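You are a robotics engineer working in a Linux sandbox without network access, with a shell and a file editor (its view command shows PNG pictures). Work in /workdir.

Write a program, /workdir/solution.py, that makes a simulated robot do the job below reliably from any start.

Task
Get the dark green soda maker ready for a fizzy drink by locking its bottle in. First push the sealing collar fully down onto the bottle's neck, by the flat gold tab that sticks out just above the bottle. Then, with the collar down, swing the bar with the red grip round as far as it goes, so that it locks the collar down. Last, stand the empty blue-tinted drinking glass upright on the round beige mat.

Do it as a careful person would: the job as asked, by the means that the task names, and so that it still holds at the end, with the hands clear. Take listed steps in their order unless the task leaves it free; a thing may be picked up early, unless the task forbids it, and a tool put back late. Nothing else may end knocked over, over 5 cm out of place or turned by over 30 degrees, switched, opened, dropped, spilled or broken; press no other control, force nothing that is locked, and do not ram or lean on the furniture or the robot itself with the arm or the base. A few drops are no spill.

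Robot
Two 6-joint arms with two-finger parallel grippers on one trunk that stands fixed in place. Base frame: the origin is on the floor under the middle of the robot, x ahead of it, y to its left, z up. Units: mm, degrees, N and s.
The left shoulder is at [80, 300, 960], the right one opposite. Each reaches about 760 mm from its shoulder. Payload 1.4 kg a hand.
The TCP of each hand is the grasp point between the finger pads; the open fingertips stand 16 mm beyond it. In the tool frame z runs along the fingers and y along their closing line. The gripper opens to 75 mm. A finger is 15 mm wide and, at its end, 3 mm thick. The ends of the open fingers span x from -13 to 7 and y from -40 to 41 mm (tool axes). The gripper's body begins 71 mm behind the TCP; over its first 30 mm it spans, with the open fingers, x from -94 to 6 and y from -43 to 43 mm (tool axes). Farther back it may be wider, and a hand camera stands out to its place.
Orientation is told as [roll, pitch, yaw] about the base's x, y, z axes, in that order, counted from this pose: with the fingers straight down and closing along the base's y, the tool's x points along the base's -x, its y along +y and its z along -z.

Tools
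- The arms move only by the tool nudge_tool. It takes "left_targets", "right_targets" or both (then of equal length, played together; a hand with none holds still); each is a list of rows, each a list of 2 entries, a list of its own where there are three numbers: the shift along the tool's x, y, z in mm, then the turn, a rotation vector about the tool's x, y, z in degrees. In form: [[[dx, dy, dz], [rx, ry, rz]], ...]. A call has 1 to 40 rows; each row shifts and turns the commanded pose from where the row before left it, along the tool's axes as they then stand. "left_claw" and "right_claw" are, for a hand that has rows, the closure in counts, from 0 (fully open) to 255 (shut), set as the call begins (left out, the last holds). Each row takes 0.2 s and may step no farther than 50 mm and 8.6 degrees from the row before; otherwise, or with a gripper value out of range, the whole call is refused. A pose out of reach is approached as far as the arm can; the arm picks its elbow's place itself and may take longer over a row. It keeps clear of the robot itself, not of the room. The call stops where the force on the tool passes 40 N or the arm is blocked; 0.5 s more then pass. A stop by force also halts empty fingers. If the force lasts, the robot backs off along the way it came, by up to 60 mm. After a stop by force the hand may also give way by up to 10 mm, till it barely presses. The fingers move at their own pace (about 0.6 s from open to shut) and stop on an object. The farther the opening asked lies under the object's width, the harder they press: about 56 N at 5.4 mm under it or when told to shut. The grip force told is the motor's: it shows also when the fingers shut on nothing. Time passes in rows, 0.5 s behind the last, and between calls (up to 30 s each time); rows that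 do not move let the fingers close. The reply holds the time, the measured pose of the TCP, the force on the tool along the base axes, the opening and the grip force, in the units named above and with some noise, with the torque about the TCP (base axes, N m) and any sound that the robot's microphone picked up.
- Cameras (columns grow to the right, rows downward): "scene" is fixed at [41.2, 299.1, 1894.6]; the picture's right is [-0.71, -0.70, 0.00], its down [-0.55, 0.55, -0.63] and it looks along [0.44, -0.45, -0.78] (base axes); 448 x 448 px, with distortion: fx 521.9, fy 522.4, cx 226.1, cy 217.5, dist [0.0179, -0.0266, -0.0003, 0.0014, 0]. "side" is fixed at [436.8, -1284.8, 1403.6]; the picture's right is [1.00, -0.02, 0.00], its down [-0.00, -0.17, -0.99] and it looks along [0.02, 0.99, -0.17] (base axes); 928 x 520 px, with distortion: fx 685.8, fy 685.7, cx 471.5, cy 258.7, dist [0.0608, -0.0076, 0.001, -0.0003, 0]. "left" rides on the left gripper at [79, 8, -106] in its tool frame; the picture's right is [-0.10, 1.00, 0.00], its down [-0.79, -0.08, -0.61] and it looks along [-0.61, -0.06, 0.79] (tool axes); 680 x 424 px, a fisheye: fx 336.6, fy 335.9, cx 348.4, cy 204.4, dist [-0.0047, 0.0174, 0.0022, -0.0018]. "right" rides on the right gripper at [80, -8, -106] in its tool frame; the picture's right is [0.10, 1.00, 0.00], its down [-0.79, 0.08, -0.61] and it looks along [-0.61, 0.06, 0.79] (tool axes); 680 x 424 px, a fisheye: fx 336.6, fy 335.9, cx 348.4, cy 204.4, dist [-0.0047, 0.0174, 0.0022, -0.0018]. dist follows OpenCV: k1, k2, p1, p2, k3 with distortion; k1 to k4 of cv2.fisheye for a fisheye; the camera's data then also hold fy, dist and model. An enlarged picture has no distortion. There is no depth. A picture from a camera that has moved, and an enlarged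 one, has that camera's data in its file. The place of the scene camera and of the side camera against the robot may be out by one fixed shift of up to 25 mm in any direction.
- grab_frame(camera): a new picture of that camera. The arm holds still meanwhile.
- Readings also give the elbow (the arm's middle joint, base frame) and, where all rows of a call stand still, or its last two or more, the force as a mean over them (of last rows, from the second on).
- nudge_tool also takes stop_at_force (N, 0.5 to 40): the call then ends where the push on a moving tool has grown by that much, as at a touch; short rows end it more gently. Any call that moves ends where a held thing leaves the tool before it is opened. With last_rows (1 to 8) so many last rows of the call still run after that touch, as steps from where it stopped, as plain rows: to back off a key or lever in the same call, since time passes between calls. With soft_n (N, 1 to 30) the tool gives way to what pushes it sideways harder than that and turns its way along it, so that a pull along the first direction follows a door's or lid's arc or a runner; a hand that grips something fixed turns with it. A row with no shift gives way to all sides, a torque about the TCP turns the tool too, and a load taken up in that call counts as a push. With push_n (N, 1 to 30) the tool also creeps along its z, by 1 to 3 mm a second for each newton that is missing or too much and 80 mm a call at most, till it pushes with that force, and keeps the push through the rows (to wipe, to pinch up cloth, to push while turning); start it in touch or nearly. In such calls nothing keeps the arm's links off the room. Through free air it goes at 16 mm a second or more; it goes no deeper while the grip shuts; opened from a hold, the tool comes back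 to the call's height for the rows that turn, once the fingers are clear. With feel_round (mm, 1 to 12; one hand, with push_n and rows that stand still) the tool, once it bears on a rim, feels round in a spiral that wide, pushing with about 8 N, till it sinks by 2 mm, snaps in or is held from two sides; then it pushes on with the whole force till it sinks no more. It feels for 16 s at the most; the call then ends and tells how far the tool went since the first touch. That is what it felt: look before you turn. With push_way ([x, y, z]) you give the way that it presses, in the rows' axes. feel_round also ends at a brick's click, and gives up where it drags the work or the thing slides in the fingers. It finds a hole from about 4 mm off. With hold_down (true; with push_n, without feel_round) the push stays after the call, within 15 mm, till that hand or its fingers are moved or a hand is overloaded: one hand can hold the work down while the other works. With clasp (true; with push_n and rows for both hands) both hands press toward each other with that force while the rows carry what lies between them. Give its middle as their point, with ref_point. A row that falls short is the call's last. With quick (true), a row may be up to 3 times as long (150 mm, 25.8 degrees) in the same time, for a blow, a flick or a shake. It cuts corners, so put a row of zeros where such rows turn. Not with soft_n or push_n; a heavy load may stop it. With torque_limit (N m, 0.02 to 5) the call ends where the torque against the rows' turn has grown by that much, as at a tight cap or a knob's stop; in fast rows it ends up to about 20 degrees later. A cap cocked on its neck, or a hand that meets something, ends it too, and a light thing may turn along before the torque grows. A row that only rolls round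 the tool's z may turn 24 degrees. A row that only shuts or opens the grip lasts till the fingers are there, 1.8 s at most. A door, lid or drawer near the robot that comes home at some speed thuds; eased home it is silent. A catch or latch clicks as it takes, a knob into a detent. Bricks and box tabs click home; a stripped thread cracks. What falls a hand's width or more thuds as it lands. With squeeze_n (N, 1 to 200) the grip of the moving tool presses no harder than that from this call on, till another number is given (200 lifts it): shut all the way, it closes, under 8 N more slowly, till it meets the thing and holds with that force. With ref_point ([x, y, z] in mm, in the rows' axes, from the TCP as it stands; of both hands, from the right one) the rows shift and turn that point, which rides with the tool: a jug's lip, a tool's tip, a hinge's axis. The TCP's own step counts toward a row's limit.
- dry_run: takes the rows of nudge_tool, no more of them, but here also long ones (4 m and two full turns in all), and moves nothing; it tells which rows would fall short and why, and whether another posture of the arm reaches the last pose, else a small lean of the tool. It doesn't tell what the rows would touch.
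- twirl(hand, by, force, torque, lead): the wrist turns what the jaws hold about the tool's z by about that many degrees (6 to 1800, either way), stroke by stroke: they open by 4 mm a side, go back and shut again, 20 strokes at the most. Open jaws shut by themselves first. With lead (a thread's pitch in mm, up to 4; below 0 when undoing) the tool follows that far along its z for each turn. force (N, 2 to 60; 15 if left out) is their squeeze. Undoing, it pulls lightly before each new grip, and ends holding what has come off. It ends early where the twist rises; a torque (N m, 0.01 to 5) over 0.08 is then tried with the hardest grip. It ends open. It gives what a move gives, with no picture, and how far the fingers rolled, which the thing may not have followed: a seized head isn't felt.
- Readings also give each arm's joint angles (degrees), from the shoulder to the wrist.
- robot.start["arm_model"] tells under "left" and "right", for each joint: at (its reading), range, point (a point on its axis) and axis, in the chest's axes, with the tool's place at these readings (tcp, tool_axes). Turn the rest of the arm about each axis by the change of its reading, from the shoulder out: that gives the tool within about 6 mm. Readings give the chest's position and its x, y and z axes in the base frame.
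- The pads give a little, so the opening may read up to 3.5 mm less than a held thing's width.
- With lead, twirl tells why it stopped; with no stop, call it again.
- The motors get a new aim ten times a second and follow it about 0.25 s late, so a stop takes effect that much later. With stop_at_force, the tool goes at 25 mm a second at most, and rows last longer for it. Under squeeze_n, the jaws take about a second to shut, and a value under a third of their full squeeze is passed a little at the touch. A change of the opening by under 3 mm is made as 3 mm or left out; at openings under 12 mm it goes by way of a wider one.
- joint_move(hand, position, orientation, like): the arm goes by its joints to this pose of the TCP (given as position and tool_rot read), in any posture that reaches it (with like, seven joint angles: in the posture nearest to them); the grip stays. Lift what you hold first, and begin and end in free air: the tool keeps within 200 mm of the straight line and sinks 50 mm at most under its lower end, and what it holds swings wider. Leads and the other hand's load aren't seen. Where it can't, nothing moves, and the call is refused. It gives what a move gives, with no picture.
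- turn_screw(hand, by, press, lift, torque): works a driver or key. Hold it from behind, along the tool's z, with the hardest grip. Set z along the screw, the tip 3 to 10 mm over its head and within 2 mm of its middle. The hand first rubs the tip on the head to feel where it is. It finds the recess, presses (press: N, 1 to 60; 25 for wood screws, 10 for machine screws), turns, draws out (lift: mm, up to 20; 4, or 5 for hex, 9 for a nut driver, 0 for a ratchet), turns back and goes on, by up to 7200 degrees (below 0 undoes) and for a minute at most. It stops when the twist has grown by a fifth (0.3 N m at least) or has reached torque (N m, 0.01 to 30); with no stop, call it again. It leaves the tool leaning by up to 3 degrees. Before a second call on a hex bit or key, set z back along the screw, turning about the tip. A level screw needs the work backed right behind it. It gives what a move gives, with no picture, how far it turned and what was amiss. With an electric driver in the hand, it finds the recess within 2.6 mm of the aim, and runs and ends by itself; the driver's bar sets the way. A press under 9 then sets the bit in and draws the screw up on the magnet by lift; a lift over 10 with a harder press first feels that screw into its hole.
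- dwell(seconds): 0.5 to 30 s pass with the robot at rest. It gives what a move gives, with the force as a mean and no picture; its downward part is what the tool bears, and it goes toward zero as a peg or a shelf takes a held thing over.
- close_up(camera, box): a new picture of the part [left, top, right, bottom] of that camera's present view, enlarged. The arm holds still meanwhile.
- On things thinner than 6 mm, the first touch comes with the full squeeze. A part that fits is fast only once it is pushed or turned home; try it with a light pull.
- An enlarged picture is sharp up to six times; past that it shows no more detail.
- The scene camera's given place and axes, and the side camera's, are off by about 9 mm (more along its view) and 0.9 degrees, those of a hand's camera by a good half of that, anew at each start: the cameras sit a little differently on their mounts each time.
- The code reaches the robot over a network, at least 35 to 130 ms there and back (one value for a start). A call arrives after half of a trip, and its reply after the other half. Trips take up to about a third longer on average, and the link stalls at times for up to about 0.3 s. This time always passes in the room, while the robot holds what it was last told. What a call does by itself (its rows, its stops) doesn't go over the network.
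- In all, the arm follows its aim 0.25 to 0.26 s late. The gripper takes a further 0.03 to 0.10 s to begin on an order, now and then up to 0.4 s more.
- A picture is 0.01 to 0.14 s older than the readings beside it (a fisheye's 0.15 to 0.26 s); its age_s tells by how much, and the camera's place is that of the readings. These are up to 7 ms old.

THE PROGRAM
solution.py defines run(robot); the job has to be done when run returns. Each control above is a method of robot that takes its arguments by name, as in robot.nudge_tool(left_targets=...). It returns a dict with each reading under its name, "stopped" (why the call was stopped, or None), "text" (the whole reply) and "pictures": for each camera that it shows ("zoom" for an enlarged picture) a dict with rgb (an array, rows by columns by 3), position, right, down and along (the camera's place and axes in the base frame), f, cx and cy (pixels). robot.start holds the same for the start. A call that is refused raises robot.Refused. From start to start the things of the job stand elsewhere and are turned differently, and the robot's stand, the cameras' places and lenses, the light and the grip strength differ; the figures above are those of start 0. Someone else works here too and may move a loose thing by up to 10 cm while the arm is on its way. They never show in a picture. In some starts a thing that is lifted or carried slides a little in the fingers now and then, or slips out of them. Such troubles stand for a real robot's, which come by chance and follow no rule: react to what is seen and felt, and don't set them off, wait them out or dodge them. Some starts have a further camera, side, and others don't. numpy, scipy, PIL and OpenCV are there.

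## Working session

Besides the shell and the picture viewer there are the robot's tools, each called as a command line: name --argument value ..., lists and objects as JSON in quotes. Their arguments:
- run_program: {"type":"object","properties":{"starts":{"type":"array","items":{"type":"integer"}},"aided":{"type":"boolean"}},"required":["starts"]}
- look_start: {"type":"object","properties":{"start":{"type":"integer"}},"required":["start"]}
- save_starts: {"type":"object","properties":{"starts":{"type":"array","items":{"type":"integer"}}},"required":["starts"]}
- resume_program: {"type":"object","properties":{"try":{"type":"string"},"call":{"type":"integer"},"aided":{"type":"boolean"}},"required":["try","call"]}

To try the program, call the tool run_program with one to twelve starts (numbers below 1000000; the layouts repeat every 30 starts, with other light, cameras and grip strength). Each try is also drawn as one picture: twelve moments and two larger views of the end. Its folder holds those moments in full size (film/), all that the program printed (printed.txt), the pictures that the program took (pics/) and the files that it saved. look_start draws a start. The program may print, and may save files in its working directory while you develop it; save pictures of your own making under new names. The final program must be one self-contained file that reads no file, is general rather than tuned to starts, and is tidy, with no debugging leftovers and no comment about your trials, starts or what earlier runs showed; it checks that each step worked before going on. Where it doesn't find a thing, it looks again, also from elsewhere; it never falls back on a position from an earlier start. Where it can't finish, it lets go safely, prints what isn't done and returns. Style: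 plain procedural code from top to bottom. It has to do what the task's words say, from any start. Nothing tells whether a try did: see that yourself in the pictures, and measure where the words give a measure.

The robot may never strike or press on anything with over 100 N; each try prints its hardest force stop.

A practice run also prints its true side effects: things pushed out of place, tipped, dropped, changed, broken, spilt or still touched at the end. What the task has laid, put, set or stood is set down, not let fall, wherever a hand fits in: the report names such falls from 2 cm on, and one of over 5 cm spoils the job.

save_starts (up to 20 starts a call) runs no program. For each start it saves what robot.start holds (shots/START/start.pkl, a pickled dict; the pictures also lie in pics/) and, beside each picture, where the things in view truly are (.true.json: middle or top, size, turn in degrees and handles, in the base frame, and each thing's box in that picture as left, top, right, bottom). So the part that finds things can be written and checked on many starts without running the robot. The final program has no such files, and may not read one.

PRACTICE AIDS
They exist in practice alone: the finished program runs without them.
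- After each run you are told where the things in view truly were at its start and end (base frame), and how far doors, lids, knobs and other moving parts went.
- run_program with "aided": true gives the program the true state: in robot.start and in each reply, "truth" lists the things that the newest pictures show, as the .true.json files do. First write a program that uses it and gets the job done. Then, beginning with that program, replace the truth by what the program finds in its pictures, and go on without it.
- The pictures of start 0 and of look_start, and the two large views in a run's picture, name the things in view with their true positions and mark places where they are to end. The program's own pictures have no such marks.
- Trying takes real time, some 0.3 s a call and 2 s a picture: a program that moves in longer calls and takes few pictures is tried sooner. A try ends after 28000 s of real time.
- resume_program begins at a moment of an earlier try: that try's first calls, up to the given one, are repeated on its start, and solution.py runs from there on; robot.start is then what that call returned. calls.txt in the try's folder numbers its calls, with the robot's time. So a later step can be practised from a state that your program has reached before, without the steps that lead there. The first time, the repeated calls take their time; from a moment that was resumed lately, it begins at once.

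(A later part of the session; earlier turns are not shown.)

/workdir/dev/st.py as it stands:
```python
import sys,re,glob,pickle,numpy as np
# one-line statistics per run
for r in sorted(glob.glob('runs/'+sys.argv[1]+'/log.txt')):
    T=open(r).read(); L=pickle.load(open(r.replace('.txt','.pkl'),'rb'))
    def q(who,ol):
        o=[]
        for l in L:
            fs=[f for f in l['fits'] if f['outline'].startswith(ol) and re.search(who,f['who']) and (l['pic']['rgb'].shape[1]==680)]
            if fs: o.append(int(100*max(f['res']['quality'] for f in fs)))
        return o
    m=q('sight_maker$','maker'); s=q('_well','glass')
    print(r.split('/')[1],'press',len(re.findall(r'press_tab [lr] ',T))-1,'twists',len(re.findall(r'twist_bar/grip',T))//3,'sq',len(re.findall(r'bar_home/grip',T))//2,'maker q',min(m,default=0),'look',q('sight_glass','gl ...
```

View /workdir/runs/027_start214/film.png

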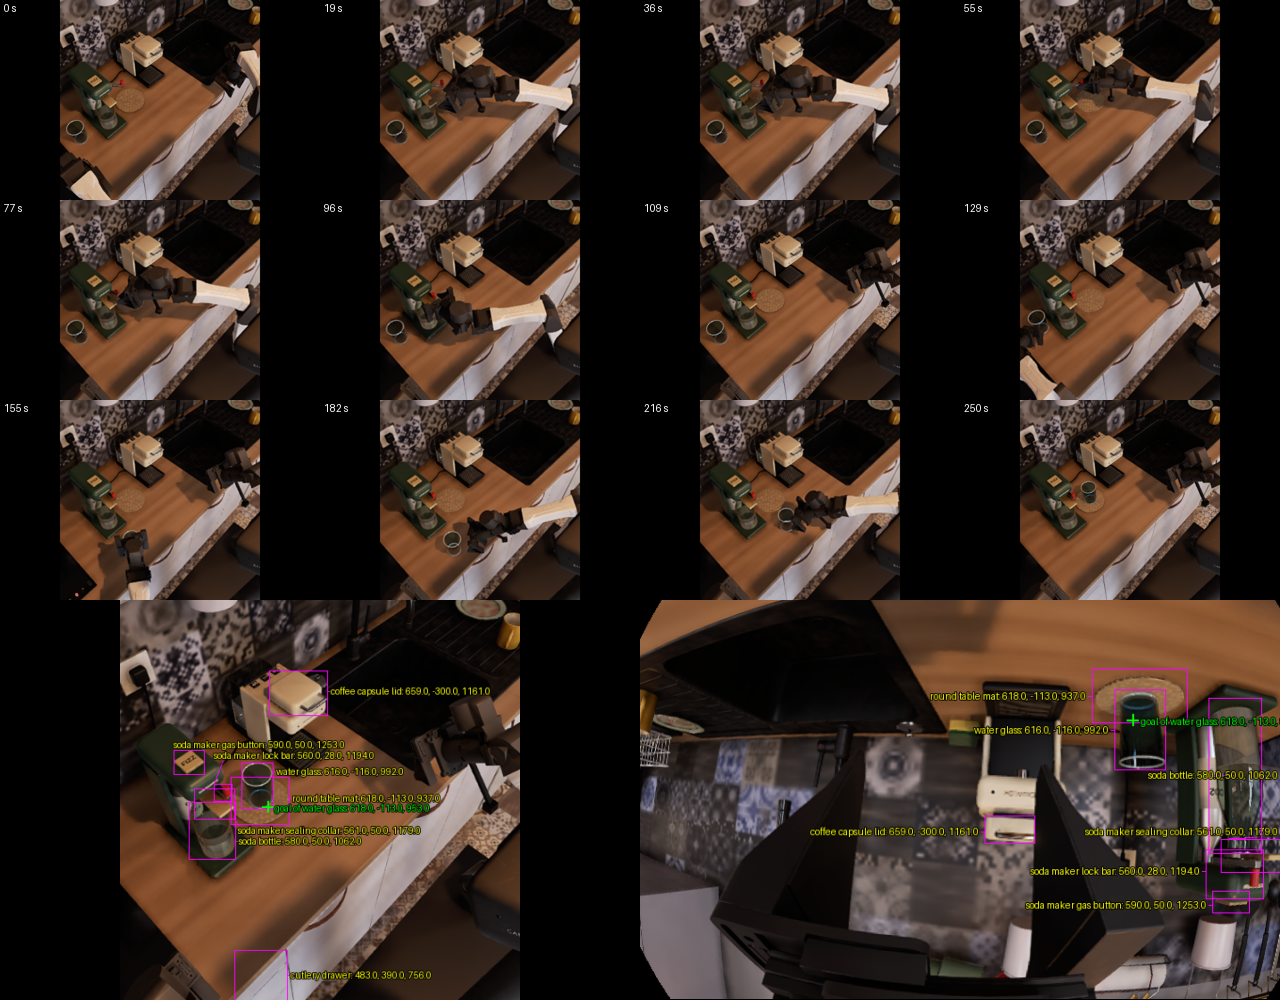

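```bash
cd /workdir && python3 dev/st.py '027*' 2>&1 | tail -30; grep -E "^ mv" runs/027_start214/log.txt | awk '{print $2,$3,$4}' | tr '\n' ';' | cut -c1-5000
```

```text
027_start203 press 4 twists 1 sq 1 maker q 78 look [96, 94, 92] take [] held 81 8 mat [100, 100] byhand 0 stops 1
027_start204 press 1 twists 1 sq 1 maker q 67 look [90, 90] take [] held 76 9 mat [92, 100] byhand 0 stops 1
027_start206 press 1 twists 1 sq 1 maker q 75 look [96, 92] take [] held 76 9 mat [82, 100] byhand 0 stops 1
027_start207 press 3 twists 1 sq 1 maker q 77 look [97, 86, 93, 98] take [] held 73 11 mat [95, 100] byhand 0 stops 1
027_start209 press 4 twists 1 sq 1 maker q 75 look [92, 96] take [] held 75 8 mat [96, 100] byhand 0 stops 1
027_start210 press 6 twists 1 sq 1 maker q 72 look [90, 93] take [] held 73 8 mat [69, 100] byhand 0 stops 0
027_start211 press 2 twists 1 sq 1 maker q 65 look [93, 96, 98] take [] held 71 10 mat [16, 100] byhand 0 stops 1
027_start212 press 4 twists 1 sq 1 maker q 73 look [92, 91] take [] held 56 8 mat [92, 100] byhand 0 stops 0
027_start214 press 4 twists 1 sq 1 maker q 68 look [94, 90, 93, 88, 95] take [] held 73 13 mat [85, 97] byhand 0 stops 1
027_start215 press 5 twists 1 sq 1 maker q 70 look [94, 84, 95] take [] held 82 8 mat [100, 100] byhand 0 stops 1
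027_start216 press 5 twists 1 sq 1 maker q 71 look [96, 95, 97] take [] held 76 12 mat [52, 100] byhand 0 stops 1
027_start218 press 1 twists 1 sq 1 maker q 78 look [95, 94] take [] held 66 8 mat [100, 100] byhand 0 stops 1
3.9 l [;8.9 r [;13.4 view_maker/travel r;18.9 view_maker/travel r;21.8 llar_down/press_tab/grip r;23.5 lar_down/press_tab/slide r;25.1 lar_down/press_tab/slide r;26.5 sh_collar_down/press_tab r;27.5 sh_collar_down/press_tab r;28.5 sh_collar_down/press_tab r;29.5 sh_collar_down/press_tab r;31.3 sh_collar_down/press_tab r;32.9 lar_down/press_tab/slide r;34.5 r_down/view_maker/travel r;36.5 lar_down/view_maker/grip r;43.4 twist_bar/line_up/travel r;45.3 lock_bar/twist_bar/grip r;46.5 lock_bar/twist_bar/slide r;47.5 r/twist_bar/slide/settle r;49.3 lock_bar/twist_bar/slide r;50.3 r/twist_bar/slide/settle r;51.3 r/twist_bar/slide/settle r;53.2 lock_bar/twist_bar/grip r;55.2 lock_bar/twist_bar r;56.9 lock_bar/twist_bar r;58.6 lock_bar/twist_bar r;60.3 lock_bar/twist_bar r;62.0 lock_bar/twist_bar r;63.6 lock_bar/twist_bar r;65.2 lock_bar/twist_bar r;66.8 lock_bar/twist_bar r;68.2 lock_bar/twist_bar/grip r;70.6 twist_bar/back_out/slide r;77.0 ck_bar/view_maker/travel r;78.6 lock_bar/view_maker/grip r;85.3 lock_bar/line_up/travel r;86.9 r/squeeze_bar_home/slide r;87.9 ze_bar_home/slide/settle r;89.9 r/squeeze_bar_home/slide r;90.9 ze_bar_home/slide/settle r;93.1 ock_bar/squeeze_bar_home r;94.9 ar/squeeze_bar_home/grip r;96.3 ar/squeeze_bar_home/grip r;98.7 _bar_home/back_out/slide r;100.5 lock_bar/line_up/travel r;107.5 lock_bar/draw_in/travel r;112.2 arings/view_maker/travel l;114.9 glass/sight_glass/travel l;116.2 s/reach_for_glass/travel l;117.9 ss/reach_for_glass/slide l;119.7 ss/reach_for_glass/slide l;120.8 glass/sight_glass/travel l;124.0 s/reach_for_glass/travel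 l;125.3 ss/reach_for_glass/slide l;126.8 ss/reach_for_glass/slide l;129.0 ss/reach_for_glass/slide l;130.7 ss/reach_for_glass/slide l;132.0 e_glass/take_glass/slide l;132.9 /take_glass/slide/settle l;133.9 /take_glass/slide/settle l;136.1 e_glass/take_glass/slide l;137.1 /take_glass/slide/settle l;139.1 le_glass/take_glass/grip l;141.5 e_glass/move_glass/slide l;142.5 /move_glass/slide/settle l;146.3 lass/bring_to_goal/carry l;148.6 lass/bring_to_goal/carry l;150.1 lass/bring_to_goal/carry l;151.0 /handle_glass/move_glass l;153.0 ove_glass/set_down/slide l;154.7 ove_glass/set_down/slide l;155.9 ove_glass/set_down/slide l;157.1 ove_glass/set_down/slide l;158.3 ove_glass/set_down/slide l;159.3 ve_glass/set_down/let_go l;160.5 ass/set_down/let_go/grip l;163.3 wn/let_go/back_out/slide l;169.1 ss_on_mat/draw_in/travel l;172.5 arings/view_maker/travel r;174.9 glass/sight_glass/travel r;176.3 s/reach_for_glass/travel r;178.1 ss/reach_for_glass/slide r;179.8 ss/reach_for_glass/slide r;181.5 ss/reach_for_glass/slide r;183.2 ss/reach_for_glass/slide r;184.5 e_glass/take_glass/slide r;186.9 e_glass/take_glass/slide r;188.9 le_glass/take_glass/grip r;191.1 e_glass/move_glass/slide r;192.1 /move_glass/slide/settle r;194.9 lass/bring_to_goal/carry r;195.7 _to_goal/carry/sits_well r;196.7 /handle_glass/move_glass r;197.9 ove_glass/set_down/slide r;199.5 ove_glass/set_down/slide r;200.5 ve_glass/set_down/let_go r;201.8 ass/set_down/let_go/grip r;204.7 wn/let_go/back_out/slide r;206.4 glass/sight_glass/travel r;207.8 s/reach_for_glass/travel r;209.5 ss/reach_for_glass/slide r;211.3 ss/reach_for_glass/slide r;213.0 ss/reach_for_glass/slide r;214.7 ss/reach_for_glass/slide r;215.7 h_for_glass/slide/settle r;216.8 e_glass/take_glass/slide r;219.2 e_glass/take_glass/slide r;221.4 le_glass/take_glass/grip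 r;223.4 e_glass/move_glass/slide r;224.3 /move_glass/slide/settle r;225.9 lass/bring_to_goal/carry r;227.2 lass/bring_to_goal/carry r;228.5 lass/bring_to_goal/carry r;229.6 lass/bring_to_goal/carry r;231.1 /bring_to_goal/check_mat r;232.6 /bring_to_goal/check_mat r;234.2 lass/bring_to_goal/carry r;235.5 lass/bring_to_goal/carry r;236.4 /handle_glass/move_glass r;238.2 ove_glass/set_down/slide r;239.8 ove_glass/set_down/slide r;240.8 ve_glass/set_down/let_go r;242.0 ass/set_down/let_go/grip r;244.8 wn/let_go/back_out/slide r;246.8 glass/sight_glass/travel r;249.8 ss_on_mat/draw_in/travel r;
```

```bash
cd /workdir && for r in 017_start25 024_start67; do echo $r; cat runs/$r/printed.txt | tail -3; grep -o "G \[[^]]*\]" runs/$r/log.txt | uniq | head -8; done; ls runs | wc -l; python3 - <<'E'
import glob,re
import numpy as np
# all glass moves by the other person seen in aided logs
for f in sorted(glob.glob('/workdir/runs/*/log.txt')):
    prev=None
    for l in open(f):
        m=re.search(r'G \[([^]]*)\]',l)
        if m and l.startswith(' mv'):
            g=np.array(m.group(1).split(),float)
            w=float(re.search(r' w ([\d.]+)',l).group(1))
            if w<74: break
            if prev is not None and np.linalg.norm(g-prev)>20:
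                print(f.split('/')[-2],prev,g,round(np.linalg.norm(g-prev)), 'reach',round(np.linalg.norm(prev-[60,300])),round(np.linalg.norm(g-[60,300])), l.split()[2])
            prev=g
E
```

```text
017_start25
Not done: stand the glass on the mat (the glass could not be brought to the mat).
G [766.  27.]
G [814. -15.]
024_start67
Not done: stand the glass on the mat (the glass could not be brought to the mat).
G [712.  23.]
G [759. -13.]
G [785. -32.]
107
014_start25 [766.  27.] [713. -40.] 85 reach 757 736 _glass/take_glass/travel
016_start25 [766.  27.] [747. -43.] 73 reach 757 768 _glass/take_glass/travel
017_start25 [766.  27.] [814. -15.] 64 reach 757 817 _glass/take_glass/travel
017_start6 [645. 208.] [716. 201.] 71 reach 592 663 _glass/take_glass/travel
018_start11 [611. 305.] [702. 270.] 97 reach 551 643 _glass/take_glass/travel
018_start12 [445. 230.] [417. 139.] 95 reach 391 392 _glass/take_glass/travel
019_start23 [499. 243.] [451. 247.] 48 reach 443 395 _glass/take_glass/travel
021_start145 [766.  27.] [700. -21.] 82 reach 757 716 _glass/take_glass/travel
021_start33 [726. 151.] [649. 153.] 77 reach 682 607 _glass/take_glass/travel
021_start35 [547. 483.] [473. 447.] 82 reach 520 438 _glass/take_glass/travel
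021_start67 [712.  23.] [722.   0.] 25 reach 708 727 _glass/take_glass/travel
024_start67 [712.  23.] [759. -13.] 59 reach 708 766 s/reach_for_glass/travel
024_start67 [759. -13.] [785. -32.] 32 reach 766 797 ss/reach_for_glass/slide
025_start145 [766.  27.] [728. -15.] 57 reach 757 739 s/reach_for_glass/travel
026_start39 [511. 191.] [554. 234.] 61 reach 464 498 s/reach_for_glass/travel
026_start39 [554. 234.] [568. 249.] 21 reach 498 511 ss/reach_for_glass/slide
026_start43 [633. 176.] [689. 201.] 61 reach 586 637 s/reach_for_glass/travel
026_start49 [650. 201.] [580. 180.] 73 reach 598 534 s/reach_for_glass/travel
```

run_program --starts '[303,307,309,310,311,312,313,314,319,320,321,325]'

```text
start 303: the program ran to its end; ended at 246 s after 188 calls; force stops 0; side effects: none; picture: runs/028_start303/film.png
truly, at the start (base frame, mm): soda maker sealing collar middle [611.0, 0.0, 1187.0], slid to 0.3 (shut 0.0, open 8.0); soda maker lock bar middle [624.0, -59.0, 1194.0], turned to 0.0 degrees (shut 0.0, open 40.0); water glass middle [726.0, 151.0, 988.0], turned 8.0 degrees; round table mat middle [513.0, -230.0, 937.0], turned 28.0 degrees; back ring minus button middle [473.0, 327.0, 941.0], slid to -0.0 (shut 0.0, open 2.0); back ring plus button middle [473.0, 267.0, 941.0], slid to -0.0 (shut 0.0, open 2.0); back ring switch middle [472.0, 235.0, 944.0], turned to -8.0 degrees (shut -8.0, open 8.0); front ring plus button middle [473.0, 417.0, 941.0], slid to -0.0 (shut 0.0, open 2.0); front ring minus button middle [473.0, 477.0, 941.0], slid to -0.0 (shut 0.0, open 2.0); front ring switch middle [472.0, 509.0, 944.0], turned to -8.0 degrees (shut -8.0, open 8.0); cutlery drawer middle [533.0, 340.0, 756.0], slid to 0.0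 (shut 0.0, open 377.0); soda bottle middle [630.0, 0.0, 1062.0], turned -90.0 degrees
truly, at the end (base frame, mm): soda maker sealing collar middle [611.0, 0.0, 1179.0], slid to 8.0 (shut 0.0, open 8.0); soda maker lock bar middle [610.0, -22.0, 1194.0], turned to 40.0 degrees (shut 0.0, open 40.0); water glass middle [509.0, -235.0, 992.0], turned -64.0 degrees; round table mat middle [513.0, -230.0, 937.0], turned 28.0 degrees; back ring minus button middle [473.0, 327.0, 941.0], slid to -0.0 (shut 0.0, open 2.0); back ring plus button middle [473.0, 267.0, 941.0], slid to -0.0 (shut 0.0, open 2.0); front ring plus button middle [473.0, 417.0, 941.0], slid to -0.0 (shut 0.0, open 2.0); back ring switch middle [472.0, 235.0, 944.0], turned to -8.0 degrees (shut -8.0, open 8.0); front ring switch middle [472.0, 509.0, 944.0], turned to -8.0 degrees (shut -8.0, open 8.0); coffee capsule lid middle [709.0, -350.0, 1161.0], turned to -0.0 degrees (shut 0.0, open 92.0)
truly, parts that move: soda maker sealing collar slides from 0 (shut) to 8 (open) mm: 0.3 at the start, 0.3 to 8 on the way, 8 at the end; soda maker lock bar turns from 0 (shut) to 40 (open) degrees: 0 at the start, 0 to 40 on the way, 40 at the end; back ring minus button slides from 0 (shut) to 2 (open) mm: -0 at the start, -0 to -0 on the way, -0 at the end; back ring plus button slides from 0 (shut) to 2 (open) mm: -0 at the start, -0 to -0 on the way, -0 at the end; back ring switch turns from -8 (shut) to 8 (open) degrees: -8 at the start, -8 to -8 on the way, -8 at the end; front ring plus button slides from 0 (shut) to 2 (open) mm: -0 at the start, -0 to -0 on the way, -0 at the end; front ring minus button slides from 0 (shut) to 2 (open) mm: -0 at the start, -0 to -0 on the way, -0 at the end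; front ring switch turns from -8 (shut) to 8 (open) degrees: -8 at the start, -8 to -8 on the way, -8 at the end
The bottle is locked in and the glass stands on the mat.

start 307: the program ran to its end; ended at 198 s after 150 calls; force stops 0; side effects: none; picture: runs/028_start307/film.png
truly, at the start (base frame, mm): soda maker sealing collar middle [661.0, -150.0, 1187.0], slid to 0.3 (shut 0.0, open 8.0); soda maker lock bar middle [674.0, -209.0, 1194.0], turned to 0.0 degrees (shut 0.0, open 40.0); water glass middle [712.0, 23.0, 988.0], turned -150.0 degrees; round table mat middle [578.0, -335.0, 937.0], turned -58.0 degrees; front ring minus button middle [523.0, 327.0, 941.0], slid to -0.0 (shut 0.0, open 2.0); front ring plus button middle [523.0, 267.0, 941.0], slid to -0.0 (shut 0.0, open 2.0); front ring switch middle [522.0, 359.0, 944.0], turned to -8.0 degrees (shut -8.0, open 8.0); back ring minus button middle [523.0, 177.0, 941.0], slid to -0.0 (shut 0.0, open 2.0); back ring plus button middle [523.0, 117.0, 941.0], slid to -0.0 (shut 0.0, open 2.0); back ring switch middle [522.0, 85.0, 944.0], turned to -8.0 degrees (shut -8.0, open 8.0); cutlery drawer middle [583.0, 190.0, 756.0], slid to 0.0 (shut 0.0, open 377.0); soda bottle middle [680.0, -150.0, 1062.0], turned -90.0 degrees; pan cupboard door middle [438.0, -330.0, 493.0], turned to 0.0 degrees (shut 0.0, open 90.0); tea towel drawer middle [599.0, 190.0, 560.0], slid to 0.0 (shut 0.0, open 377.0)
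truly, at the end (base frame, mm): soda maker sealing collar middle [661.0, -149.0, 1179.0], slid to 8.0 (shut 0.0, open 8.0); soda maker lock bar middle [660.0, -171.0, 1194.0], turned to 40.0 degrees (shut 0.0, open 40.0); water glass middle [576.0, -333.0, 992.0], turned -174.0 degrees; round table mat middle [578.0, -335.0, 937.0], turned -58.0 degrees; front ring switch middle [522.0, 359.0, 944.0], turned to -8.0 degrees (shut -8.0, open 8.0); front ring minus button middle [523.0, 327.0, 941.0], slid to -0.0 (shut 0.0, open 2.0); front ring plus button middle [523.0, 267.0, 941.0], slid to -0.0 (shut 0.0, open 2.0); back ring minus button middle [523.0, 177.0, 941.0], slid to -0.0 (shut 0.0, open 2.0); back ring plus button middle [523.0, 117.0, 941.0], slid to -0.0 (shut 0.0, open 2.0); back ring switch middle [522.0, 85.0, 944.0], turned to -8.0 degrees (shut -8.0, open 8.0); soda bottle middle [680.0, -150.0, 1062.0], turned -90.0 degrees
truly, parts that move: soda maker sealing collar slides from 0 (shut) to 8 (open) mm: 0.3 at the start, 0.3 to 8 on the way, 8 at the end; soda maker lock bar turns from 0 (shut) to 40 (open) degrees: 0 at the start, 0 to 40 on the way, 40 at the end; front ring minus button slides from 0 (shut) to 2 (open) mm: -0 at the start, -0 to -0 on the way, -0 at the end; front ring plus button slides from 0 (shut) to 2 (open) mm: -0 at the start, -0 to -0 on the way, -0 at the end; front ring switch turns from -8 (shut) to 8 (open) degrees: -8 at the start, -8 to -8 on the way, -8 at the end; back ring minus button slides from 0 (shut) to 2 (open) mm: -0 at the start, -0 to -0 on the way, -0 at the end; back ring plus button slides from 0 (shut) to 2 (open) mm: -0 at the start, -0 to -0 on the way, -0 at the end; back ring switch turns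 from -8 (shut) to 8 (open) degrees: -8 at the start, -8 to -8 on the way, -8 at the end
The bottle is locked in and the glass stands on the mat.

start 309: the program ran to its end; ended at 164 s after 119 calls; force stops 0; side effects: none; picture: runs/028_start309/film.png
truly, at the start (base frame, mm): soda maker sealing collar middle [611.0, 100.0, 1187.0], slid to 0.3 (shut 0.0, open 8.0); soda maker lock bar middle [624.0, 41.0, 1194.0], turned to 0.0 degrees (shut 0.0, open 40.0); water glass middle [511.0, 191.0, 988.0], turned -7.0 degrees; round table mat middle [596.0, -64.0, 937.0], turned -6.0 degrees; back ring switch middle [472.0, 335.0, 944.0], turned to -8.0 degrees (shut -8.0, open 8.0); back ring plus button middle [473.0, 367.0, 941.0], slid to -0.0 (shut 0.0, open 2.0); back ring minus button middle [473.0, 427.0, 941.0], slid to -0.0 (shut 0.0, open 2.0); front ring plus button middle [473.0, 517.0, 941.0], slid to -0.0 (shut 0.0, open 2.0); front ring minus button middle [473.0, 577.0, 941.0], slid to -0.0 (shut 0.0, open 2.0); front ring switch middle [472.0, 609.0, 944.0], turned to -8.0 degrees (shut -8.0, open 8.0); soda bottle middle [630.0, 100.0, 1062.0], turned -90.0 degrees; cutlery drawer middle [533.0, 440.0, 756.0], slid to 0.0 (shut 0.0, open 377.0); soda maker middle [673.0, 100.0, 1092.0], turned -90.0 degrees; soda maker gas button middle [640.0, 100.0, 1253.0], slid to -0.0 (shut 0.0, open 2.0)
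truly, at the end (base frame, mm): soda maker sealing collar middle [611.0, 102.0, 1179.0], slid to 8.0 (shut 0.0, open 8.0); soda maker lock bar middle [610.0, 80.0, 1194.0], turned to 40.0 degrees (shut 0.0, open 40.0); water glass middle [603.0, -64.0, 992.0], turned -15.0 degrees; round table mat middle [596.0, -64.0, 937.0], turned -6.0 degrees; back ring switch middle [472.0, 335.0, 944.0], turned to -8.0 degrees (shut -8.0, open 8.0); back ring plus button middle [473.0, 367.0, 941.0], slid to -0.0 (shut 0.0, open 2.0); back ring minus button middle [473.0, 427.0, 941.0], slid to -0.0 (shut 0.0, open 2.0); front ring plus button middle [473.0, 517.0, 941.0], slid to -0.0 (shut 0.0, open 2.0); front ring minus button middle [473.0, 577.0, 941.0], slid to -0.0 (shut 0.0, open 2.0); front ring switch middle [472.0, 609.0, 944.0], turned to -8.0 degrees (shut -8.0, open 8.0); coffee capsule lid middle [709.0, -250.0, 1161.0], turned to -0.0 degrees (shut 0.0, open 92.0); soda bottle middle [630.0, 102.0, 1062.0], turned -91.0 degrees; soda maker gas button middle [640.0, 102.0, 1254.0], slid to -0.0 (shut 0.0, open 2.0)
truly, parts that move: soda maker sealing collar slides from 0 (shut) to 8 (open) mm: 0.3 at the start, 0.3 to 8 on the way, 8 at the end; soda maker lock bar turns from 0 (shut) to 40 (open) degrees: 0 at the start, 0 to 40 on the way, 40 at the end; back ring switch turns from -8 (shut) to 8 (open) degrees: -8 at the start, -8 to -8 on the way, -8 at the end; back ring plus button slides from 0 (shut) to 2 (open) mm: -0 at the start, -0 to -0 on the way, -0 at the end; back ring minus button slides from 0 (shut) to 2 (open) mm: -0 at the start, -0 to -0 on the way, -0 at the end; front ring plus button slides from 0 (shut) to 2 (open) mm: -0 at the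 start, -0 to -0 on the way, -0 at the end; front ring minus button slides from 0 (shut) to 2 (open) mm: -0 at the start, -0 to -0 on the way, -0 at the end; front ring switch turns from -8 (shut) to 8 (open) degrees: -8 at the start, -8 to -8 on the way, -8 at the end
The bottle is locked in and the glass stands on the mat.

start 310: the program ran to its end; ended at 169 s after 116 calls; force stops 0; side effects: none; picture: runs/028_start310/film.png
truly, at the start (base frame, mm): soda maker sealing collar middle [611.0, 100.0, 1187.0], slid to 0.3 (shut 0.0, open 8.0); soda maker lock bar middle [624.0, 41.0, 1194.0], turned to 0.0 degrees (shut 0.0, open 40.0); water glass middle [542.0, 220.0, 988.0], turned 104.0 degrees; round table mat middle [493.0, -125.0, 937.0], turned -13.0 degrees; back ring switch middle [472.0, 335.0, 944.0], turned to -8.0 degrees (shut -8.0, open 8.0); back ring plus button middle [473.0, 367.0, 941.0], slid to -0.0 (shut 0.0, open 2.0); back ring minus button middle [473.0, 427.0, 941.0], slid to -0.0 (shut 0.0, open 2.0); front ring plus button middle [473.0, 517.0, 941.0], slid to -0.0 (shut 0.0, open 2.0); front ring minus button middle [473.0, 577.0, 941.0], slid to -0.0 (shut 0.0, open 2.0); front ring switch middle [472.0, 609.0, 944.0], turned to -8.0 degrees (shut -8.0, open 8.0); soda bottle middle [630.0, 100.0, 1062.0], turned -90.0 degrees; cutlery drawer middle [533.0, 440.0, 756.0], slid to 0.0 (shut 0.0, open 377.0); soda maker middle [673.0, 100.0, 1092.0], turned -90.0 degrees; soda maker gas button middle [640.0, 100.0, 1253.0], slid to -0.0 (shut 0.0, open 2.0)
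truly, at the end (base frame, mm): soda maker sealing collar middle [611.0, 101.0, 1179.0], slid to 8.0 (shut 0.0, open 8.0); soda maker lock bar middle [610.0, 79.0, 1194.0], turned to 40.0 degrees (shut 0.0, open 40.0); water glass middle [493.0, -122.0, 992.0], turned 68.0 degrees; round table mat middle [493.0, -125.0, 937.0], turned -13.0 degrees; back ring switch middle [472.0, 335.0, 944.0], turned to -8.0 degrees (shut -8.0, open 8.0); back ring plus button middle [473.0, 367.0, 941.0], slid to -0.0 (shut 0.0, open 2.0); back ring minus button middle [473.0, 427.0, 941.0], slid to -0.0 (shut 0.0, open 2.0); front ring plus button middle [473.0, 517.0, 941.0], slid to -0.0 (shut 0.0, open 2.0); front ring minus button middle [473.0, 577.0, 941.0], slid to -0.0 (shut 0.0, open 2.0); front ring switch middle [472.0, 609.0, 944.0], turned to -8.0 degrees (shut -8.0, open 8.0); soda bottle middle [630.0, 101.0, 1062.0], turned -90.0 degrees; coffee capsule lid middle [709.0, -250.0, 1161.0], turned to -0.0 degrees (shut 0.0, open 92.0); soda maker gas button middle [640.0, 101.0, 1254.0], slid to -0.0 (shut 0.0, open 2.0)
truly, parts that move: soda maker sealing collar slides from 0 (shut) to 8 (open) mm: 0.3 at the start, 0.3 to 8 on the way, 8 at the end; soda maker lock bar turns from 0 (shut) to 40 (open) degrees: 0 at the start, 0 to 40 on the way, 40 at the end; back ring switch turns from -8 (shut) to 8 (open) degrees: -8 at the start, -8 to -8 on the way, -8 at the end; back ring plus button slides from 0 (shut) to 2 (open) mm: -0 at the start, -0 to -0 on the way, -0 at the end; back ring minus button slides from 0 (shut) to 2 (open) mm: -0 at the start, -0 to -0 on the way, -0 at the end; front ring plus button slides from 0 (shut) to 2 (open) mm: -0 at the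 start, -0 to -0 on the way, -0 at the end; front ring minus button slides from 0 (shut) to 2 (open) mm: -0 at the start, -0 to -0 on the way, -0 at the end; front ring switch turns from -8 (shut) to 8 (open) degrees: -8 at the start, -8 to -8 on the way, -8 at the end
The bottle is locked in and the glass stands on the mat.

start 311: the program ran to its end; ended at 167 s after 122 calls; force stops 0; side effects: none; picture: runs/028_start311/film.png
truly, at the start (base frame, mm): soda maker sealing collar middle [561.0, 150.0, 1187.0], slid to 0.3 (shut 0.0, open 8.0); soda maker lock bar middle [574.0, 91.0, 1194.0], turned to 0.0 degrees (shut 0.0, open 40.0); water glass middle [611.0, 305.0, 988.0], turned -110.0 degrees; round table mat middle [508.0, -27.0, 937.0], turned -82.0 degrees; back ring switch middle [422.0, 385.0, 944.0], turned to -8.0 degrees (shut -8.0, open 8.0); back ring plus button middle [423.0, 417.0, 941.0], slid to -0.0 (shut 0.0, open 2.0); back ring minus button middle [423.0, 477.0, 941.0], slid to -0.0 (shut 0.0, open 2.0); front ring plus button middle [423.0, 567.0, 941.0], slid to -0.0 (shut 0.0, open 2.0); soda bottle middle [580.0, 150.0, 1062.0], turned -90.0 degrees; front ring minus button middle [423.0, 627.0, 941.0], slid to -0.0 (shut 0.0, open 2.0); cutlery drawer middle [483.0, 490.0, 756.0], slid to 0.0 (shut 0.0, open 377.0); soda maker middle [623.0, 150.0, 1092.0], turned -90.0 degrees; front ring switch middle [422.0, 659.0, 944.0], turned to -8.0 degrees (shut -8.0, open 8.0); soda maker gas button middle [590.0, 150.0, 1253.0], slid to -0.0 (shut 0.0, open 2.0)
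truly, at the end (base frame, mm): soda maker sealing collar middle [561.0, 150.0, 1179.0], slid to 8.0 (shut 0.0, open 8.0); soda maker lock bar middle [561.0, 128.0, 1194.0], turned to 40.0 degrees (shut 0.0, open 40.0); water glass middle [509.0, -34.0, 992.0], turned -146.0 degrees; round table mat middle [508.0, -27.0, 937.0], turned -81.0 degrees; back ring switch middle [422.0, 385.0, 944.0], turned to -8.0 degrees (shut -8.0, open 8.0); back ring plus button middle [423.0, 417.0, 941.0], slid to -0.0 (shut 0.0, open 2.0); back ring minus button middle [423.0, 477.0, 941.0], slid to -0.0 (shut 0.0, open 2.0); front ring plus button middle [423.0, 567.0, 941.0], slid to -0.0 (shut 0.0, open 2.0); soda bottle middle [580.0, 150.0, 1062.0], turned -90.0 degrees; soda maker gas button middle [590.0, 150.0, 1253.0], slid to -0.0 (shut 0.0, open 2.0); front ring minus button middle [423.0, 627.0, 941.0], slid to -0.0 (shut 0.0, open 2.0); coffee capsule lid middle [659.0, -200.0, 1161.0], turned to -0.0 degrees (shut 0.0, open 92.0); front ring switch middle [422.0, 659.0, 944.0], turned to -8.0 degrees (shut -8.0, open 8.0); soda maker middle [623.0, 150.0, 1092.0], turned -90.0 degrees
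truly, parts that move: soda maker sealing collar slides from 0 (shut) to 8 (open) mm: 0.3 at the start, 0.3 to 8 on the way, 8 at the end; soda maker lock bar turns from 0 (shut) to 40 (open) degrees: 0 at the start, 0 to 40 on the way, 40 at the end; back ring switch turns from -8 (shut) to 8 (open) degrees: -8 at the start, -8 to -8 on the way, -8 at the end; back ring plus button slides from 0 (shut) to 2 (open) mm: -0 at the start, -0 to -0 on the way, -0 at the end; back ring minus button slides from 0 (shut) to 2 (open) mm: -0 at the start, -0 to -0 on the way, -0 at the end; front ring plus button slides from 0 (shut) to 2 (open) mm: -0 at the start, -0 to -0 on the way, -0 at the end; front ring minus button slides from 0 (shut) to 2 (open) mm: -0 at the start, -0 to -0 on the way, -0 at the end; cutlery drawer slides from 0 (shut) to 377 (open) mm: 0 at the start, 0 to 0 on the way, 0 at the end
The bottle is locked in and the glass stands on the mat.

start 312: the program ran to its end; ended at 160 s after 117 calls; force stops 0; side effects: none; picture: runs/028_start312/film.png
truly, at the start (base frame, mm): soda maker sealing collar middle [561.0, 50.0, 1187.0], slid to 0.3 (shut 0.0, open 8.0); soda maker lock bar middle [574.0, -9.0, 1194.0], turned to 0.0 degrees (shut 0.0, open 40.0); water glass middle [445.0, 230.0, 988.0], turned 119.0 degrees; round table mat middle [464.0, -107.0, 937.0], turned -96.0 degrees; back ring switch middle [422.0, 285.0, 944.0], turned to -8.0 degrees (shut -8.0, open 8.0); back ring plus button middle [423.0, 317.0, 941.0], slid to -0.0 (shut 0.0, open 2.0); back ring minus button middle [423.0, 377.0, 941.0], slid to -0.0 (shut 0.0, open 2.0); front ring plus button middle [423.0, 467.0, 941.0], slid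 to -0.0 (shut 0.0, open 2.0); front ring minus button middle [423.0, 527.0, 941.0], slid to -0.0 (shut 0.0, open 2.0); front ring switch middle [422.0, 559.0, 944.0], turned to -8.0 degrees (shut -8.0, open 8.0); cutlery drawer middle [483.0, 390.0, 756.0], slid to 0.0 (shut 0.0, open 377.0); soda bottle middle [580.0, 50.0, 1062.0], turned -90.0 degrees; soda maker middle [623.0, 50.0, 1092.0], turned -90.0 degrees; soda maker gas button middle [590.0, 50.0, 1253.0], slid to -0.0 (shut 0.0, open 2.0)
truly, at the end (base frame, mm): soda maker sealing collar middle [561.0, 51.0, 1179.0], slid to 8.0 (shut 0.0, open 8.0); soda maker lock bar middle [560.0, 29.0, 1194.0], turned to 40.0 degrees (shut 0.0, open 40.0); water glass middle [460.0, -103.0, 992.0], turned 85.0 degrees; round table mat middle [464.0, -107.0, 937.0], turned -96.0 degrees; back ring plus button middle [423.0, 317.0, 941.0], slid to -0.0 (shut 0.0, open 2.0); back ring switch middle [422.0, 285.0, 944.0], turned to -8.0 degrees (shut -8.0, open 8.0); back ring minus button middle [423.0, 377.0, 941.0], slid to -0.0 (shut 0.0, open 2.0); front ring plus button middle [423.0, 467.0, 941.0], slid to -0.0 (shut 0.0, open 2.0); front ring minus button middle [423.0, 527.0, 941.0], slid to -0.0 (shut 0.0, open 2.0); front ring switch middle [422.0, 559.0, 944.0], turned to -8.0 degrees (shut -8.0, open 8.0); coffee capsule lid middle [659.0, -300.0, 1161.0], turned to -0.0 degrees (shut 0.0, open 92.0); soda bottle middle [580.0, 51.0, 1062.0], turned -90.0 degrees; soda maker gas button middle [590.0, 51.0, 1253.0], slid to -0.0 (shut 0.0, open 2.0); cutlery drawer middle [483.0, 390.0, 756.0], slid to 0.0 (shut 0.0, open 377.0)
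truly, parts that move: soda maker sealing collar slides from 0 (shut) to 8 (open) mm: 0.3 at the start, 0.3 to 8 on the way, 8 at the end; soda maker lock bar turns from 0 (shut) to 40 (open) degrees: 0 at the start, 0 to 40 on the way, 40 at the end; back ring switch turns from -8 (shut) to 8 (open) degrees: -8 at the start, -8 to -8 on the way, -8 at the end; back ring plus button slides from 0 (shut) to 2 (open) mm: -0 at the start, -0 to -0 on the way, -0 at the end; back ring minus button slides from 0 (shut) to 2 (open) mm: -0 at the start, -0 to -0 on the way, -0 at the end; front ring plus button slides from 0 (shut) to 2 (open) mm: -0 at the start, -0 to -0 on the way, -0 at the end; front ring minus button slides from 0 (shut) to 2 (open) mm: -0 at the start, -0 to -0 on the way, -0 at the end; front ring switch turns from -8 (shut) to 8 (open) degrees: -8 at the start, -8 to -8 on the way, -8 at the end
The bottle is locked in and the glass stands on the mat.

start 313: the program ran to its end; ended at 171 s after 126 calls; force stops 0; side effects: none; picture: runs/028_start313/film.png
truly, at the start (base frame, mm): soda maker sealing collar middle [561.0, 50.0, 1187.0], slid to 0.3 (shut 0.0, open 8.0); soda maker lock bar middle [574.0, -9.0, 1194.0], turned to 0.0 degrees (shut 0.0, open 40.0); water glass middle [633.0, 176.0, 988.0], turned -116.0 degrees; round table mat middle [526.0, -115.0, 937.0], turned 171.0 degrees; back ring switch middle [422.0, 285.0, 944.0], turned to -8.0 degrees (shut -8.0, open 8.0); back ring plus button middle [423.0, 317.0, 941.0], slid to -0.0 (shut 0.0, open 2.0); back ring minus button middle [423.0, 377.0, 941.0], slid to -0.0 (shut 0.0, open 2.0); front ring plus button middle [423.0, 467.0, 941.0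], slid to -0.0 (shut 0.0, open 2.0); front ring minus button middle [423.0, 527.0, 941.0], slid to -0.0 (shut 0.0, open 2.0); front ring switch middle [422.0, 559.0, 944.0], turned to -8.0 degrees (shut -8.0, open 8.0); cutlery drawer middle [483.0, 390.0, 756.0], slid to 0.0 (shut 0.0, open 377.0); soda bottle middle [580.0, 50.0, 1062.0], turned -90.0 degrees; soda maker middle [623.0, 50.0, 1092.0], turned -90.0 degrees; soda maker gas button middle [590.0, 50.0, 1253.0], slid to -0.0 (shut 0.0, open 2.0)
truly, at the end (base frame, mm): soda maker sealing collar middle [561.0, 51.0, 1179.0], slid to 8.0 (shut 0.0, open 8.0); soda maker lock bar middle [560.0, 29.0, 1194.0], turned to 40.0 degrees (shut 0.0, open 40.0); water glass middle [522.0, -114.0, 992.0], turned -134.0 degrees; round table mat middle [526.0, -115.0, 937.0], turned 171.0 degrees; back ring plus button middle [423.0, 317.0, 941.0], slid to -0.0 (shut 0.0, open 2.0); back ring minus button middle [423.0, 377.0, 941.0], slid to -0.0 (shut 0.0, open 2.0); back ring switch middle [422.0, 285.0, 944.0], turned to -8.0 degrees (shut -8.0, open 8.0); front ring plus button middle [423.0, 467.0, 941.0], slid to -0.0 (shut 0.0, open 2.0); front ring minus button middle [423.0, 527.0, 941.0], slid to -0.0 (shut 0.0, open 2.0); front ring switch middle [422.0, 559.0, 944.0], turned to -8.0 degrees (shut -8.0, open 8.0); coffee capsule lid middle [659.0, -300.0, 1161.0], turned to -0.0 degrees (shut 0.0, open 92.0); soda bottle middle [580.0, 51.0, 1062.0], turned -90.0 degrees; soda maker gas button middle [590.0, 51.0, 1253.0], slid to -0.0 (shut 0.0, open 2.0); cutlery drawer middle [483.0, 390.0, 756.0], slid to 0.0 (shut 0.0, open 377.0)
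truly, parts that move: soda maker sealing collar slides from 0 (shut) to 8 (open) mm: 0.3 at the start, 0.3 to 8 on the way, 8 at the end; soda maker lock bar turns from 0 (shut) to 40 (open) degrees: 0 at the start, 0 to 40 on the way, 40 at the end; back ring switch turns from -8 (shut) to 8 (open) degrees: -8 at the start, -8 to -8 on the way, -8 at the end; back ring plus button slides from 0 (shut) to 2 (open) mm: -0 at the start, -0 to -0 on the way, -0 at the end; back ring minus button slides from 0 (shut) to 2 (open) mm: -0 at the start, -0 to -0 on the way, -0 at the end; front ring plus button slides from 0 (shut) to 2 (open) mm: -0 at the start, -0 to -0 on the way, -0 at the end; front ring minus button slides from 0 (shut) to 2 (open) mm: -0 at the start, -0 to -0 on the way, -0 at the end; front ring switch turns from -8 (shut) to 8 (open) degrees: -8 at the start, -8 to -8 on the way, -8 at the end
The bottle is locked in and the glass stands on the mat.

start 314: the program ran to its end; ended at 157 s after 119 calls; force stops 0; side effects: none; picture: runs/028_start314/film.png
truly, at the start (base frame, mm): soda maker sealing collar middle [611.0, 200.0, 1187.0], slid to 0.3 (shut 0.0, open 8.0); soda maker lock bar middle [624.0, 141.0, 1194.0], turned to 0.0 degrees (shut 0.0, open 40.0); water glass middle [553.0, 328.0, 988.0], turned 57.0 degrees; round table mat middle [466.0, -25.0, 937.0], turned 56.0 degrees; back ring switch middle [472.0, 435.0, 944.0], turned to -8.0 degrees (shut -8.0, open 8.0); back ring plus button middle [473.0, 467.0, 941.0], slid to -0.0 (shut 0.0, open 2.0); back ring minus button middle [473.0, 527.0, 941.0], slid to -0.0 (shut 0.0, open 2.0); soda bottle middle [630.0, 200.0, 1062.0], turned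 -90.0 degrees; front ring plus button middle [473.0, 617.0, 941.0], slid to -0.0 (shut 0.0, open 2.0); soda maker middle [673.0, 200.0, 1092.0], turned -90.0 degrees; soda maker gas button middle [640.0, 200.0, 1253.0], slid to -0.0 (shut 0.0, open 2.0); front ring minus button middle [473.0, 677.0, 941.0], slid to -0.0 (shut 0.0, open 2.0); cutlery drawer middle [533.0, 540.0, 756.0], slid to 0.0 (shut 0.0, open 377.0); front ring switch middle [472.0, 709.0, 944.0], turned to -8.0 degrees (shut -8.0, open 8.0)
truly, at the end (base frame, mm): soda maker sealing collar middle [611.0, 200.0, 1179.0], slid to 8.0 (shut 0.0, open 8.0); soda maker lock bar middle [610.0, 178.0, 1194.0], turned to 40.0 degrees (shut 0.0, open 40.0); water glass middle [465.0, -21.0, 992.0], turned 16.0 degrees; round table mat middle [466.0, -25.0, 937.0], turned 56.0 degrees; back ring switch middle [472.0, 435.0, 944.0], turned to -8.0 degrees (shut -8.0, open 8.0); back ring plus button middle [473.0, 467.0, 941.0], slid to -0.0 (shut 0.0, open 2.0); back ring minus button middle [473.0, 527.0, 941.0], slid to -0.0 (shut 0.0, open 2.0); soda bottle middle [630.0, 200.0, 1062.0], turned -90.0 degrees; front ring plus button middle [473.0, 617.0, 941.0], slid to -0.0 (shut 0.0, open 2.0); soda maker gas button middle [640.0, 200.0, 1254.0], slid to -0.0 (shut 0.0, open 2.0); soda maker middle [672.0, 200.0, 1092.0], turned -90.0 degrees; front ring minus button middle [473.0, 677.0, 941.0], slid to -0.0 (shut 0.0, open 2.0)
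truly, parts that move: soda maker sealing collar slides from 0 (shut) to 8 (open) mm: 0.3 at the start, 0.3 to 8 on the way, 8 at the end; soda maker lock bar turns from 0 (shut) to 40 (open) degrees: 0 at the start, 0 to 40 on the way, 40 at the end; back ring switch turns from -8 (shut) to 8 (open) degrees: -8 at the start, -8 to -8 on the way, -8 at the end; back ring plus button slides from 0 (shut) to 2 (open) mm: -0 at the start, -0 to -0 on the way, -0 at the end; back ring minus button slides from 0 (shut) to 2 (open) mm: -0 at the start, -0 to -0 on the way, -0 at the end; front ring plus button slides from 0 (shut) to 2 (open) mm: -0 at the start, -0 to -0 on the way, -0 at the end; soda maker gas button slides from 0 (shut) to 2 (open) mm: -0 at the start, -0 to -0 on the way, -0 at the end; front ring minus button slides from 0 (shut) to 2 (open) mm: -0 at the start, -0 to -0 on the way, -0 at the end
The bottle is locked in and the glass stands on the mat.

start 319: the program ran to its end; ended at 241 s after 193 calls; force stops 0; side effects: none; picture: runs/028_start319/film.png
truly, at the start (base frame, mm): soda maker sealing collar middle [561.0, 50.0, 1187.0], slid to 0.3 (shut 0.0, open 8.0); soda maker lock bar middle [574.0, -9.0, 1194.0], turned to 0.0 degrees (shut 0.0, open 40.0); water glass middle [650.0, 201.0, 988.0], turned 138.0 degrees; round table mat middle [634.0, -137.0, 937.0], turned -92.0 degrees; back ring switch middle [422.0, 285.0, 944.0], turned to -8.0 degrees (shut -8.0, open 8.0); back ring plus button middle [423.0, 317.0, 941.0], slid to -0.0 (shut 0.0, open 2.0); back ring minus button middle [423.0, 377.0, 941.0], slid to -0.0 (shut 0.0, open 2.0); front ring plus button middle [423.0, 467.0, 941.0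], slid to -0.0 (shut 0.0, open 2.0); front ring minus button middle [423.0, 527.0, 941.0], slid to -0.0 (shut 0.0, open 2.0); front ring switch middle [422.0, 559.0, 944.0], turned to -8.0 degrees (shut -8.0, open 8.0); cutlery drawer middle [483.0, 390.0, 756.0], slid to 0.0 (shut 0.0, open 377.0); soda bottle middle [580.0, 50.0, 1062.0], turned -90.0 degrees; soda maker middle [623.0, 50.0, 1092.0], turned -90.0 degrees; soda maker gas button middle [590.0, 50.0, 1253.0], slid to -0.0 (shut 0.0, open 2.0)
truly, at the end (base frame, mm): soda maker sealing collar middle [561.0, 51.0, 1179.0], slid to 8.0 (shut 0.0, open 8.0); soda maker lock bar middle [560.0, 29.0, 1194.0], turned to 40.0 degrees (shut 0.0, open 40.0); water glass middle [630.0, -137.0, 992.0], turned 83.0 degrees; round table mat middle [634.0, -137.0, 937.0], turned -92.0 degrees; back ring plus button middle [423.0, 317.0, 941.0], slid to -0.0 (shut 0.0, open 2.0); back ring minus button middle [423.0, 377.0, 941.0], slid to -0.0 (shut 0.0, open 2.0); back ring switch middle [422.0, 285.0, 944.0], turned to -8.0 degrees (shut -8.0, open 8.0); front ring plus button middle [423.0, 467.0, 941.0], slid to -0.0 (shut 0.0, open 2.0); front ring minus button middle [423.0, 527.0, 941.0], slid to -0.0 (shut 0.0, open 2.0); front ring switch middle [422.0, 559.0, 944.0], turned to -8.0 degrees (shut -8.0, open 8.0); coffee capsule lid middle [659.0, -300.0, 1161.0], turned to -0.0 degrees (shut 0.0, open 92.0); soda bottle middle [580.0, 51.0, 1062.0], turned -90.0 degrees; soda maker gas button middle [590.0, 51.0, 1253.0], slid to -0.0 (shut 0.0, open 2.0)
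truly, parts that move: soda maker sealing collar slides from 0 (shut) to 8 (open) mm: 0.3 at the start, 0.3 to 8 on the way, 8 at the end; soda maker lock bar turns from 0 (shut) to 40 (open) degrees: 0 at the start, 0 to 40 on the way, 40 at the end; back ring switch turns from -8 (shut) to 8 (open) degrees: -8 at the start, -8 to -8 on the way, -8 at the end; back ring plus button slides from 0 (shut) to 2 (open) mm: -0 at the start, -0 to -0 on the way, -0 at the end; back ring minus button slides from 0 (shut) to 2 (open) mm: -0 at the start, -0 to -0 on the way, -0 at the end; front ring plus button slides from 0 (shut) to 2 (open) mm: -0 at the start, -0 to -0 on the way, -0 at the end; front ring minus button slides from 0 (shut) to 2 (open) mm: -0 at the start, -0 to -0 on the way, -0 at the end; front ring switch turns from -8 (shut) to 8 (open) degrees: -8 at the start, -8 to -8 on the way, -8 at the end
The bottle is locked in and the glass stands on the mat.

start 320: the program ran to its end; ended at 222 s after 162 calls; force stops 0; side effects: none; picture: runs/028_start320/film.png
truly, at the start (base frame, mm): soda maker sealing collar middle [611.0, 100.0, 1187.0], slid to 0.3 (shut 0.0, open 8.0); soda maker lock bar middle [624.0, 41.0, 1194.0], turned to 0.0 degrees (shut 0.0, open 40.0); water glass middle [562.0, 236.0, 988.0], turned -104.0 degrees; round table mat middle [643.0, -89.0, 937.0], turned -179.0 degrees; back ring switch middle [472.0, 335.0, 944.0], turned to -8.0 degrees (shut -8.0, open 8.0); back ring plus button middle [473.0, 367.0, 941.0], slid to -0.0 (shut 0.0, open 2.0); back ring minus button middle [473.0, 427.0, 941.0], slid to -0.0 (shut 0.0, open 2.0); front ring plus button middle [473.0, 517.0, 941.0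], slid to -0.0 (shut 0.0, open 2.0); front ring minus button middle [473.0, 577.0, 941.0], slid to -0.0 (shut 0.0, open 2.0); front ring switch middle [472.0, 609.0, 944.0], turned to -8.0 degrees (shut -8.0, open 8.0); soda bottle middle [630.0, 100.0, 1062.0], turned -90.0 degrees; cutlery drawer middle [533.0, 440.0, 756.0], slid to 0.0 (shut 0.0, open 377.0); soda maker middle [673.0, 100.0, 1092.0], turned -90.0 degrees; soda maker gas button middle [640.0, 100.0, 1253.0], slid to -0.0 (shut 0.0, open 2.0)
truly, at the end (base frame, mm): soda maker sealing collar middle [611.0, 102.0, 1179.0], slid to 8.0 (shut 0.0, open 8.0); soda maker lock bar middle [610.0, 80.0, 1194.0], turned to 40.0 degrees (shut 0.0, open 40.0); water glass middle [648.0, -89.0, 992.0], turned -161.0 degrees; round table mat middle [643.0, -89.0, 937.0], turned -179.0 degrees; back ring switch middle [472.0, 335.0, 944.0], turned to -8.0 degrees (shut -8.0, open 8.0); back ring plus button middle [473.0, 367.0, 941.0], slid to -0.0 (shut 0.0, open 2.0); back ring minus button middle [473.0, 427.0, 941.0], slid to -0.0 (shut 0.0, open 2.0); front ring plus button middle [473.0, 517.0, 941.0], slid to -0.0 (shut 0.0, open 2.0); front ring minus button middle [473.0, 577.0, 941.0], slid to -0.0 (shut 0.0, open 2.0); front ring switch middle [472.0, 609.0, 944.0], turned to -8.0 degrees (shut -8.0, open 8.0); coffee capsule lid middle [709.0, -250.0, 1161.0], turned to -0.0 degrees (shut 0.0, open 92.0); soda bottle middle [630.0, 102.0, 1062.0], turned -91.0 degrees; soda maker gas button middle [640.0, 102.0, 1253.0], slid to -0.0 (shut 0.0, open 2.0)
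truly, parts that move: soda maker sealing collar slides from 0 (shut) to 8 (open) mm: 0.3 at the start, 0.3 to 8 on the way, 8 at the end; soda maker lock bar turns from 0 (shut) to 40 (open) degrees: 0 at the start, 0 to 40 on the way, 40 at the end; back ring switch turns from -8 (shut) to 8 (open) degrees: -8 at the start, -8 to -8 on the way, -8 at the end; back ring plus button slides from 0 (shut) to 2 (open) mm: -0 at the start, -0 to -0 on the way, -0 at the end; back ring minus button slides from 0 (shut) to 2 (open) mm: -0 at the start, -0 to -0 on the way, -0 at the end; front ring plus button slides from 0 (shut) to 2 (open) mm: -0 at the start, -0 to -0 on the way, -0 at the end; front ring minus button slides from 0 (shut) to 2 (open) mm: -0 at the start, -0 to -0 on the way, -0 at the end; front ring switch turns from -8 (shut) to 8 (open) degrees: -8 at the start, -8 to -8 on the way, -8 at the end
The bottle is locked in and the glass stands on the mat.

start 321: the program ran to its end; ended at 198 s after 161 calls; force stops 0; side effects: none; picture: runs/028_start321/film.png
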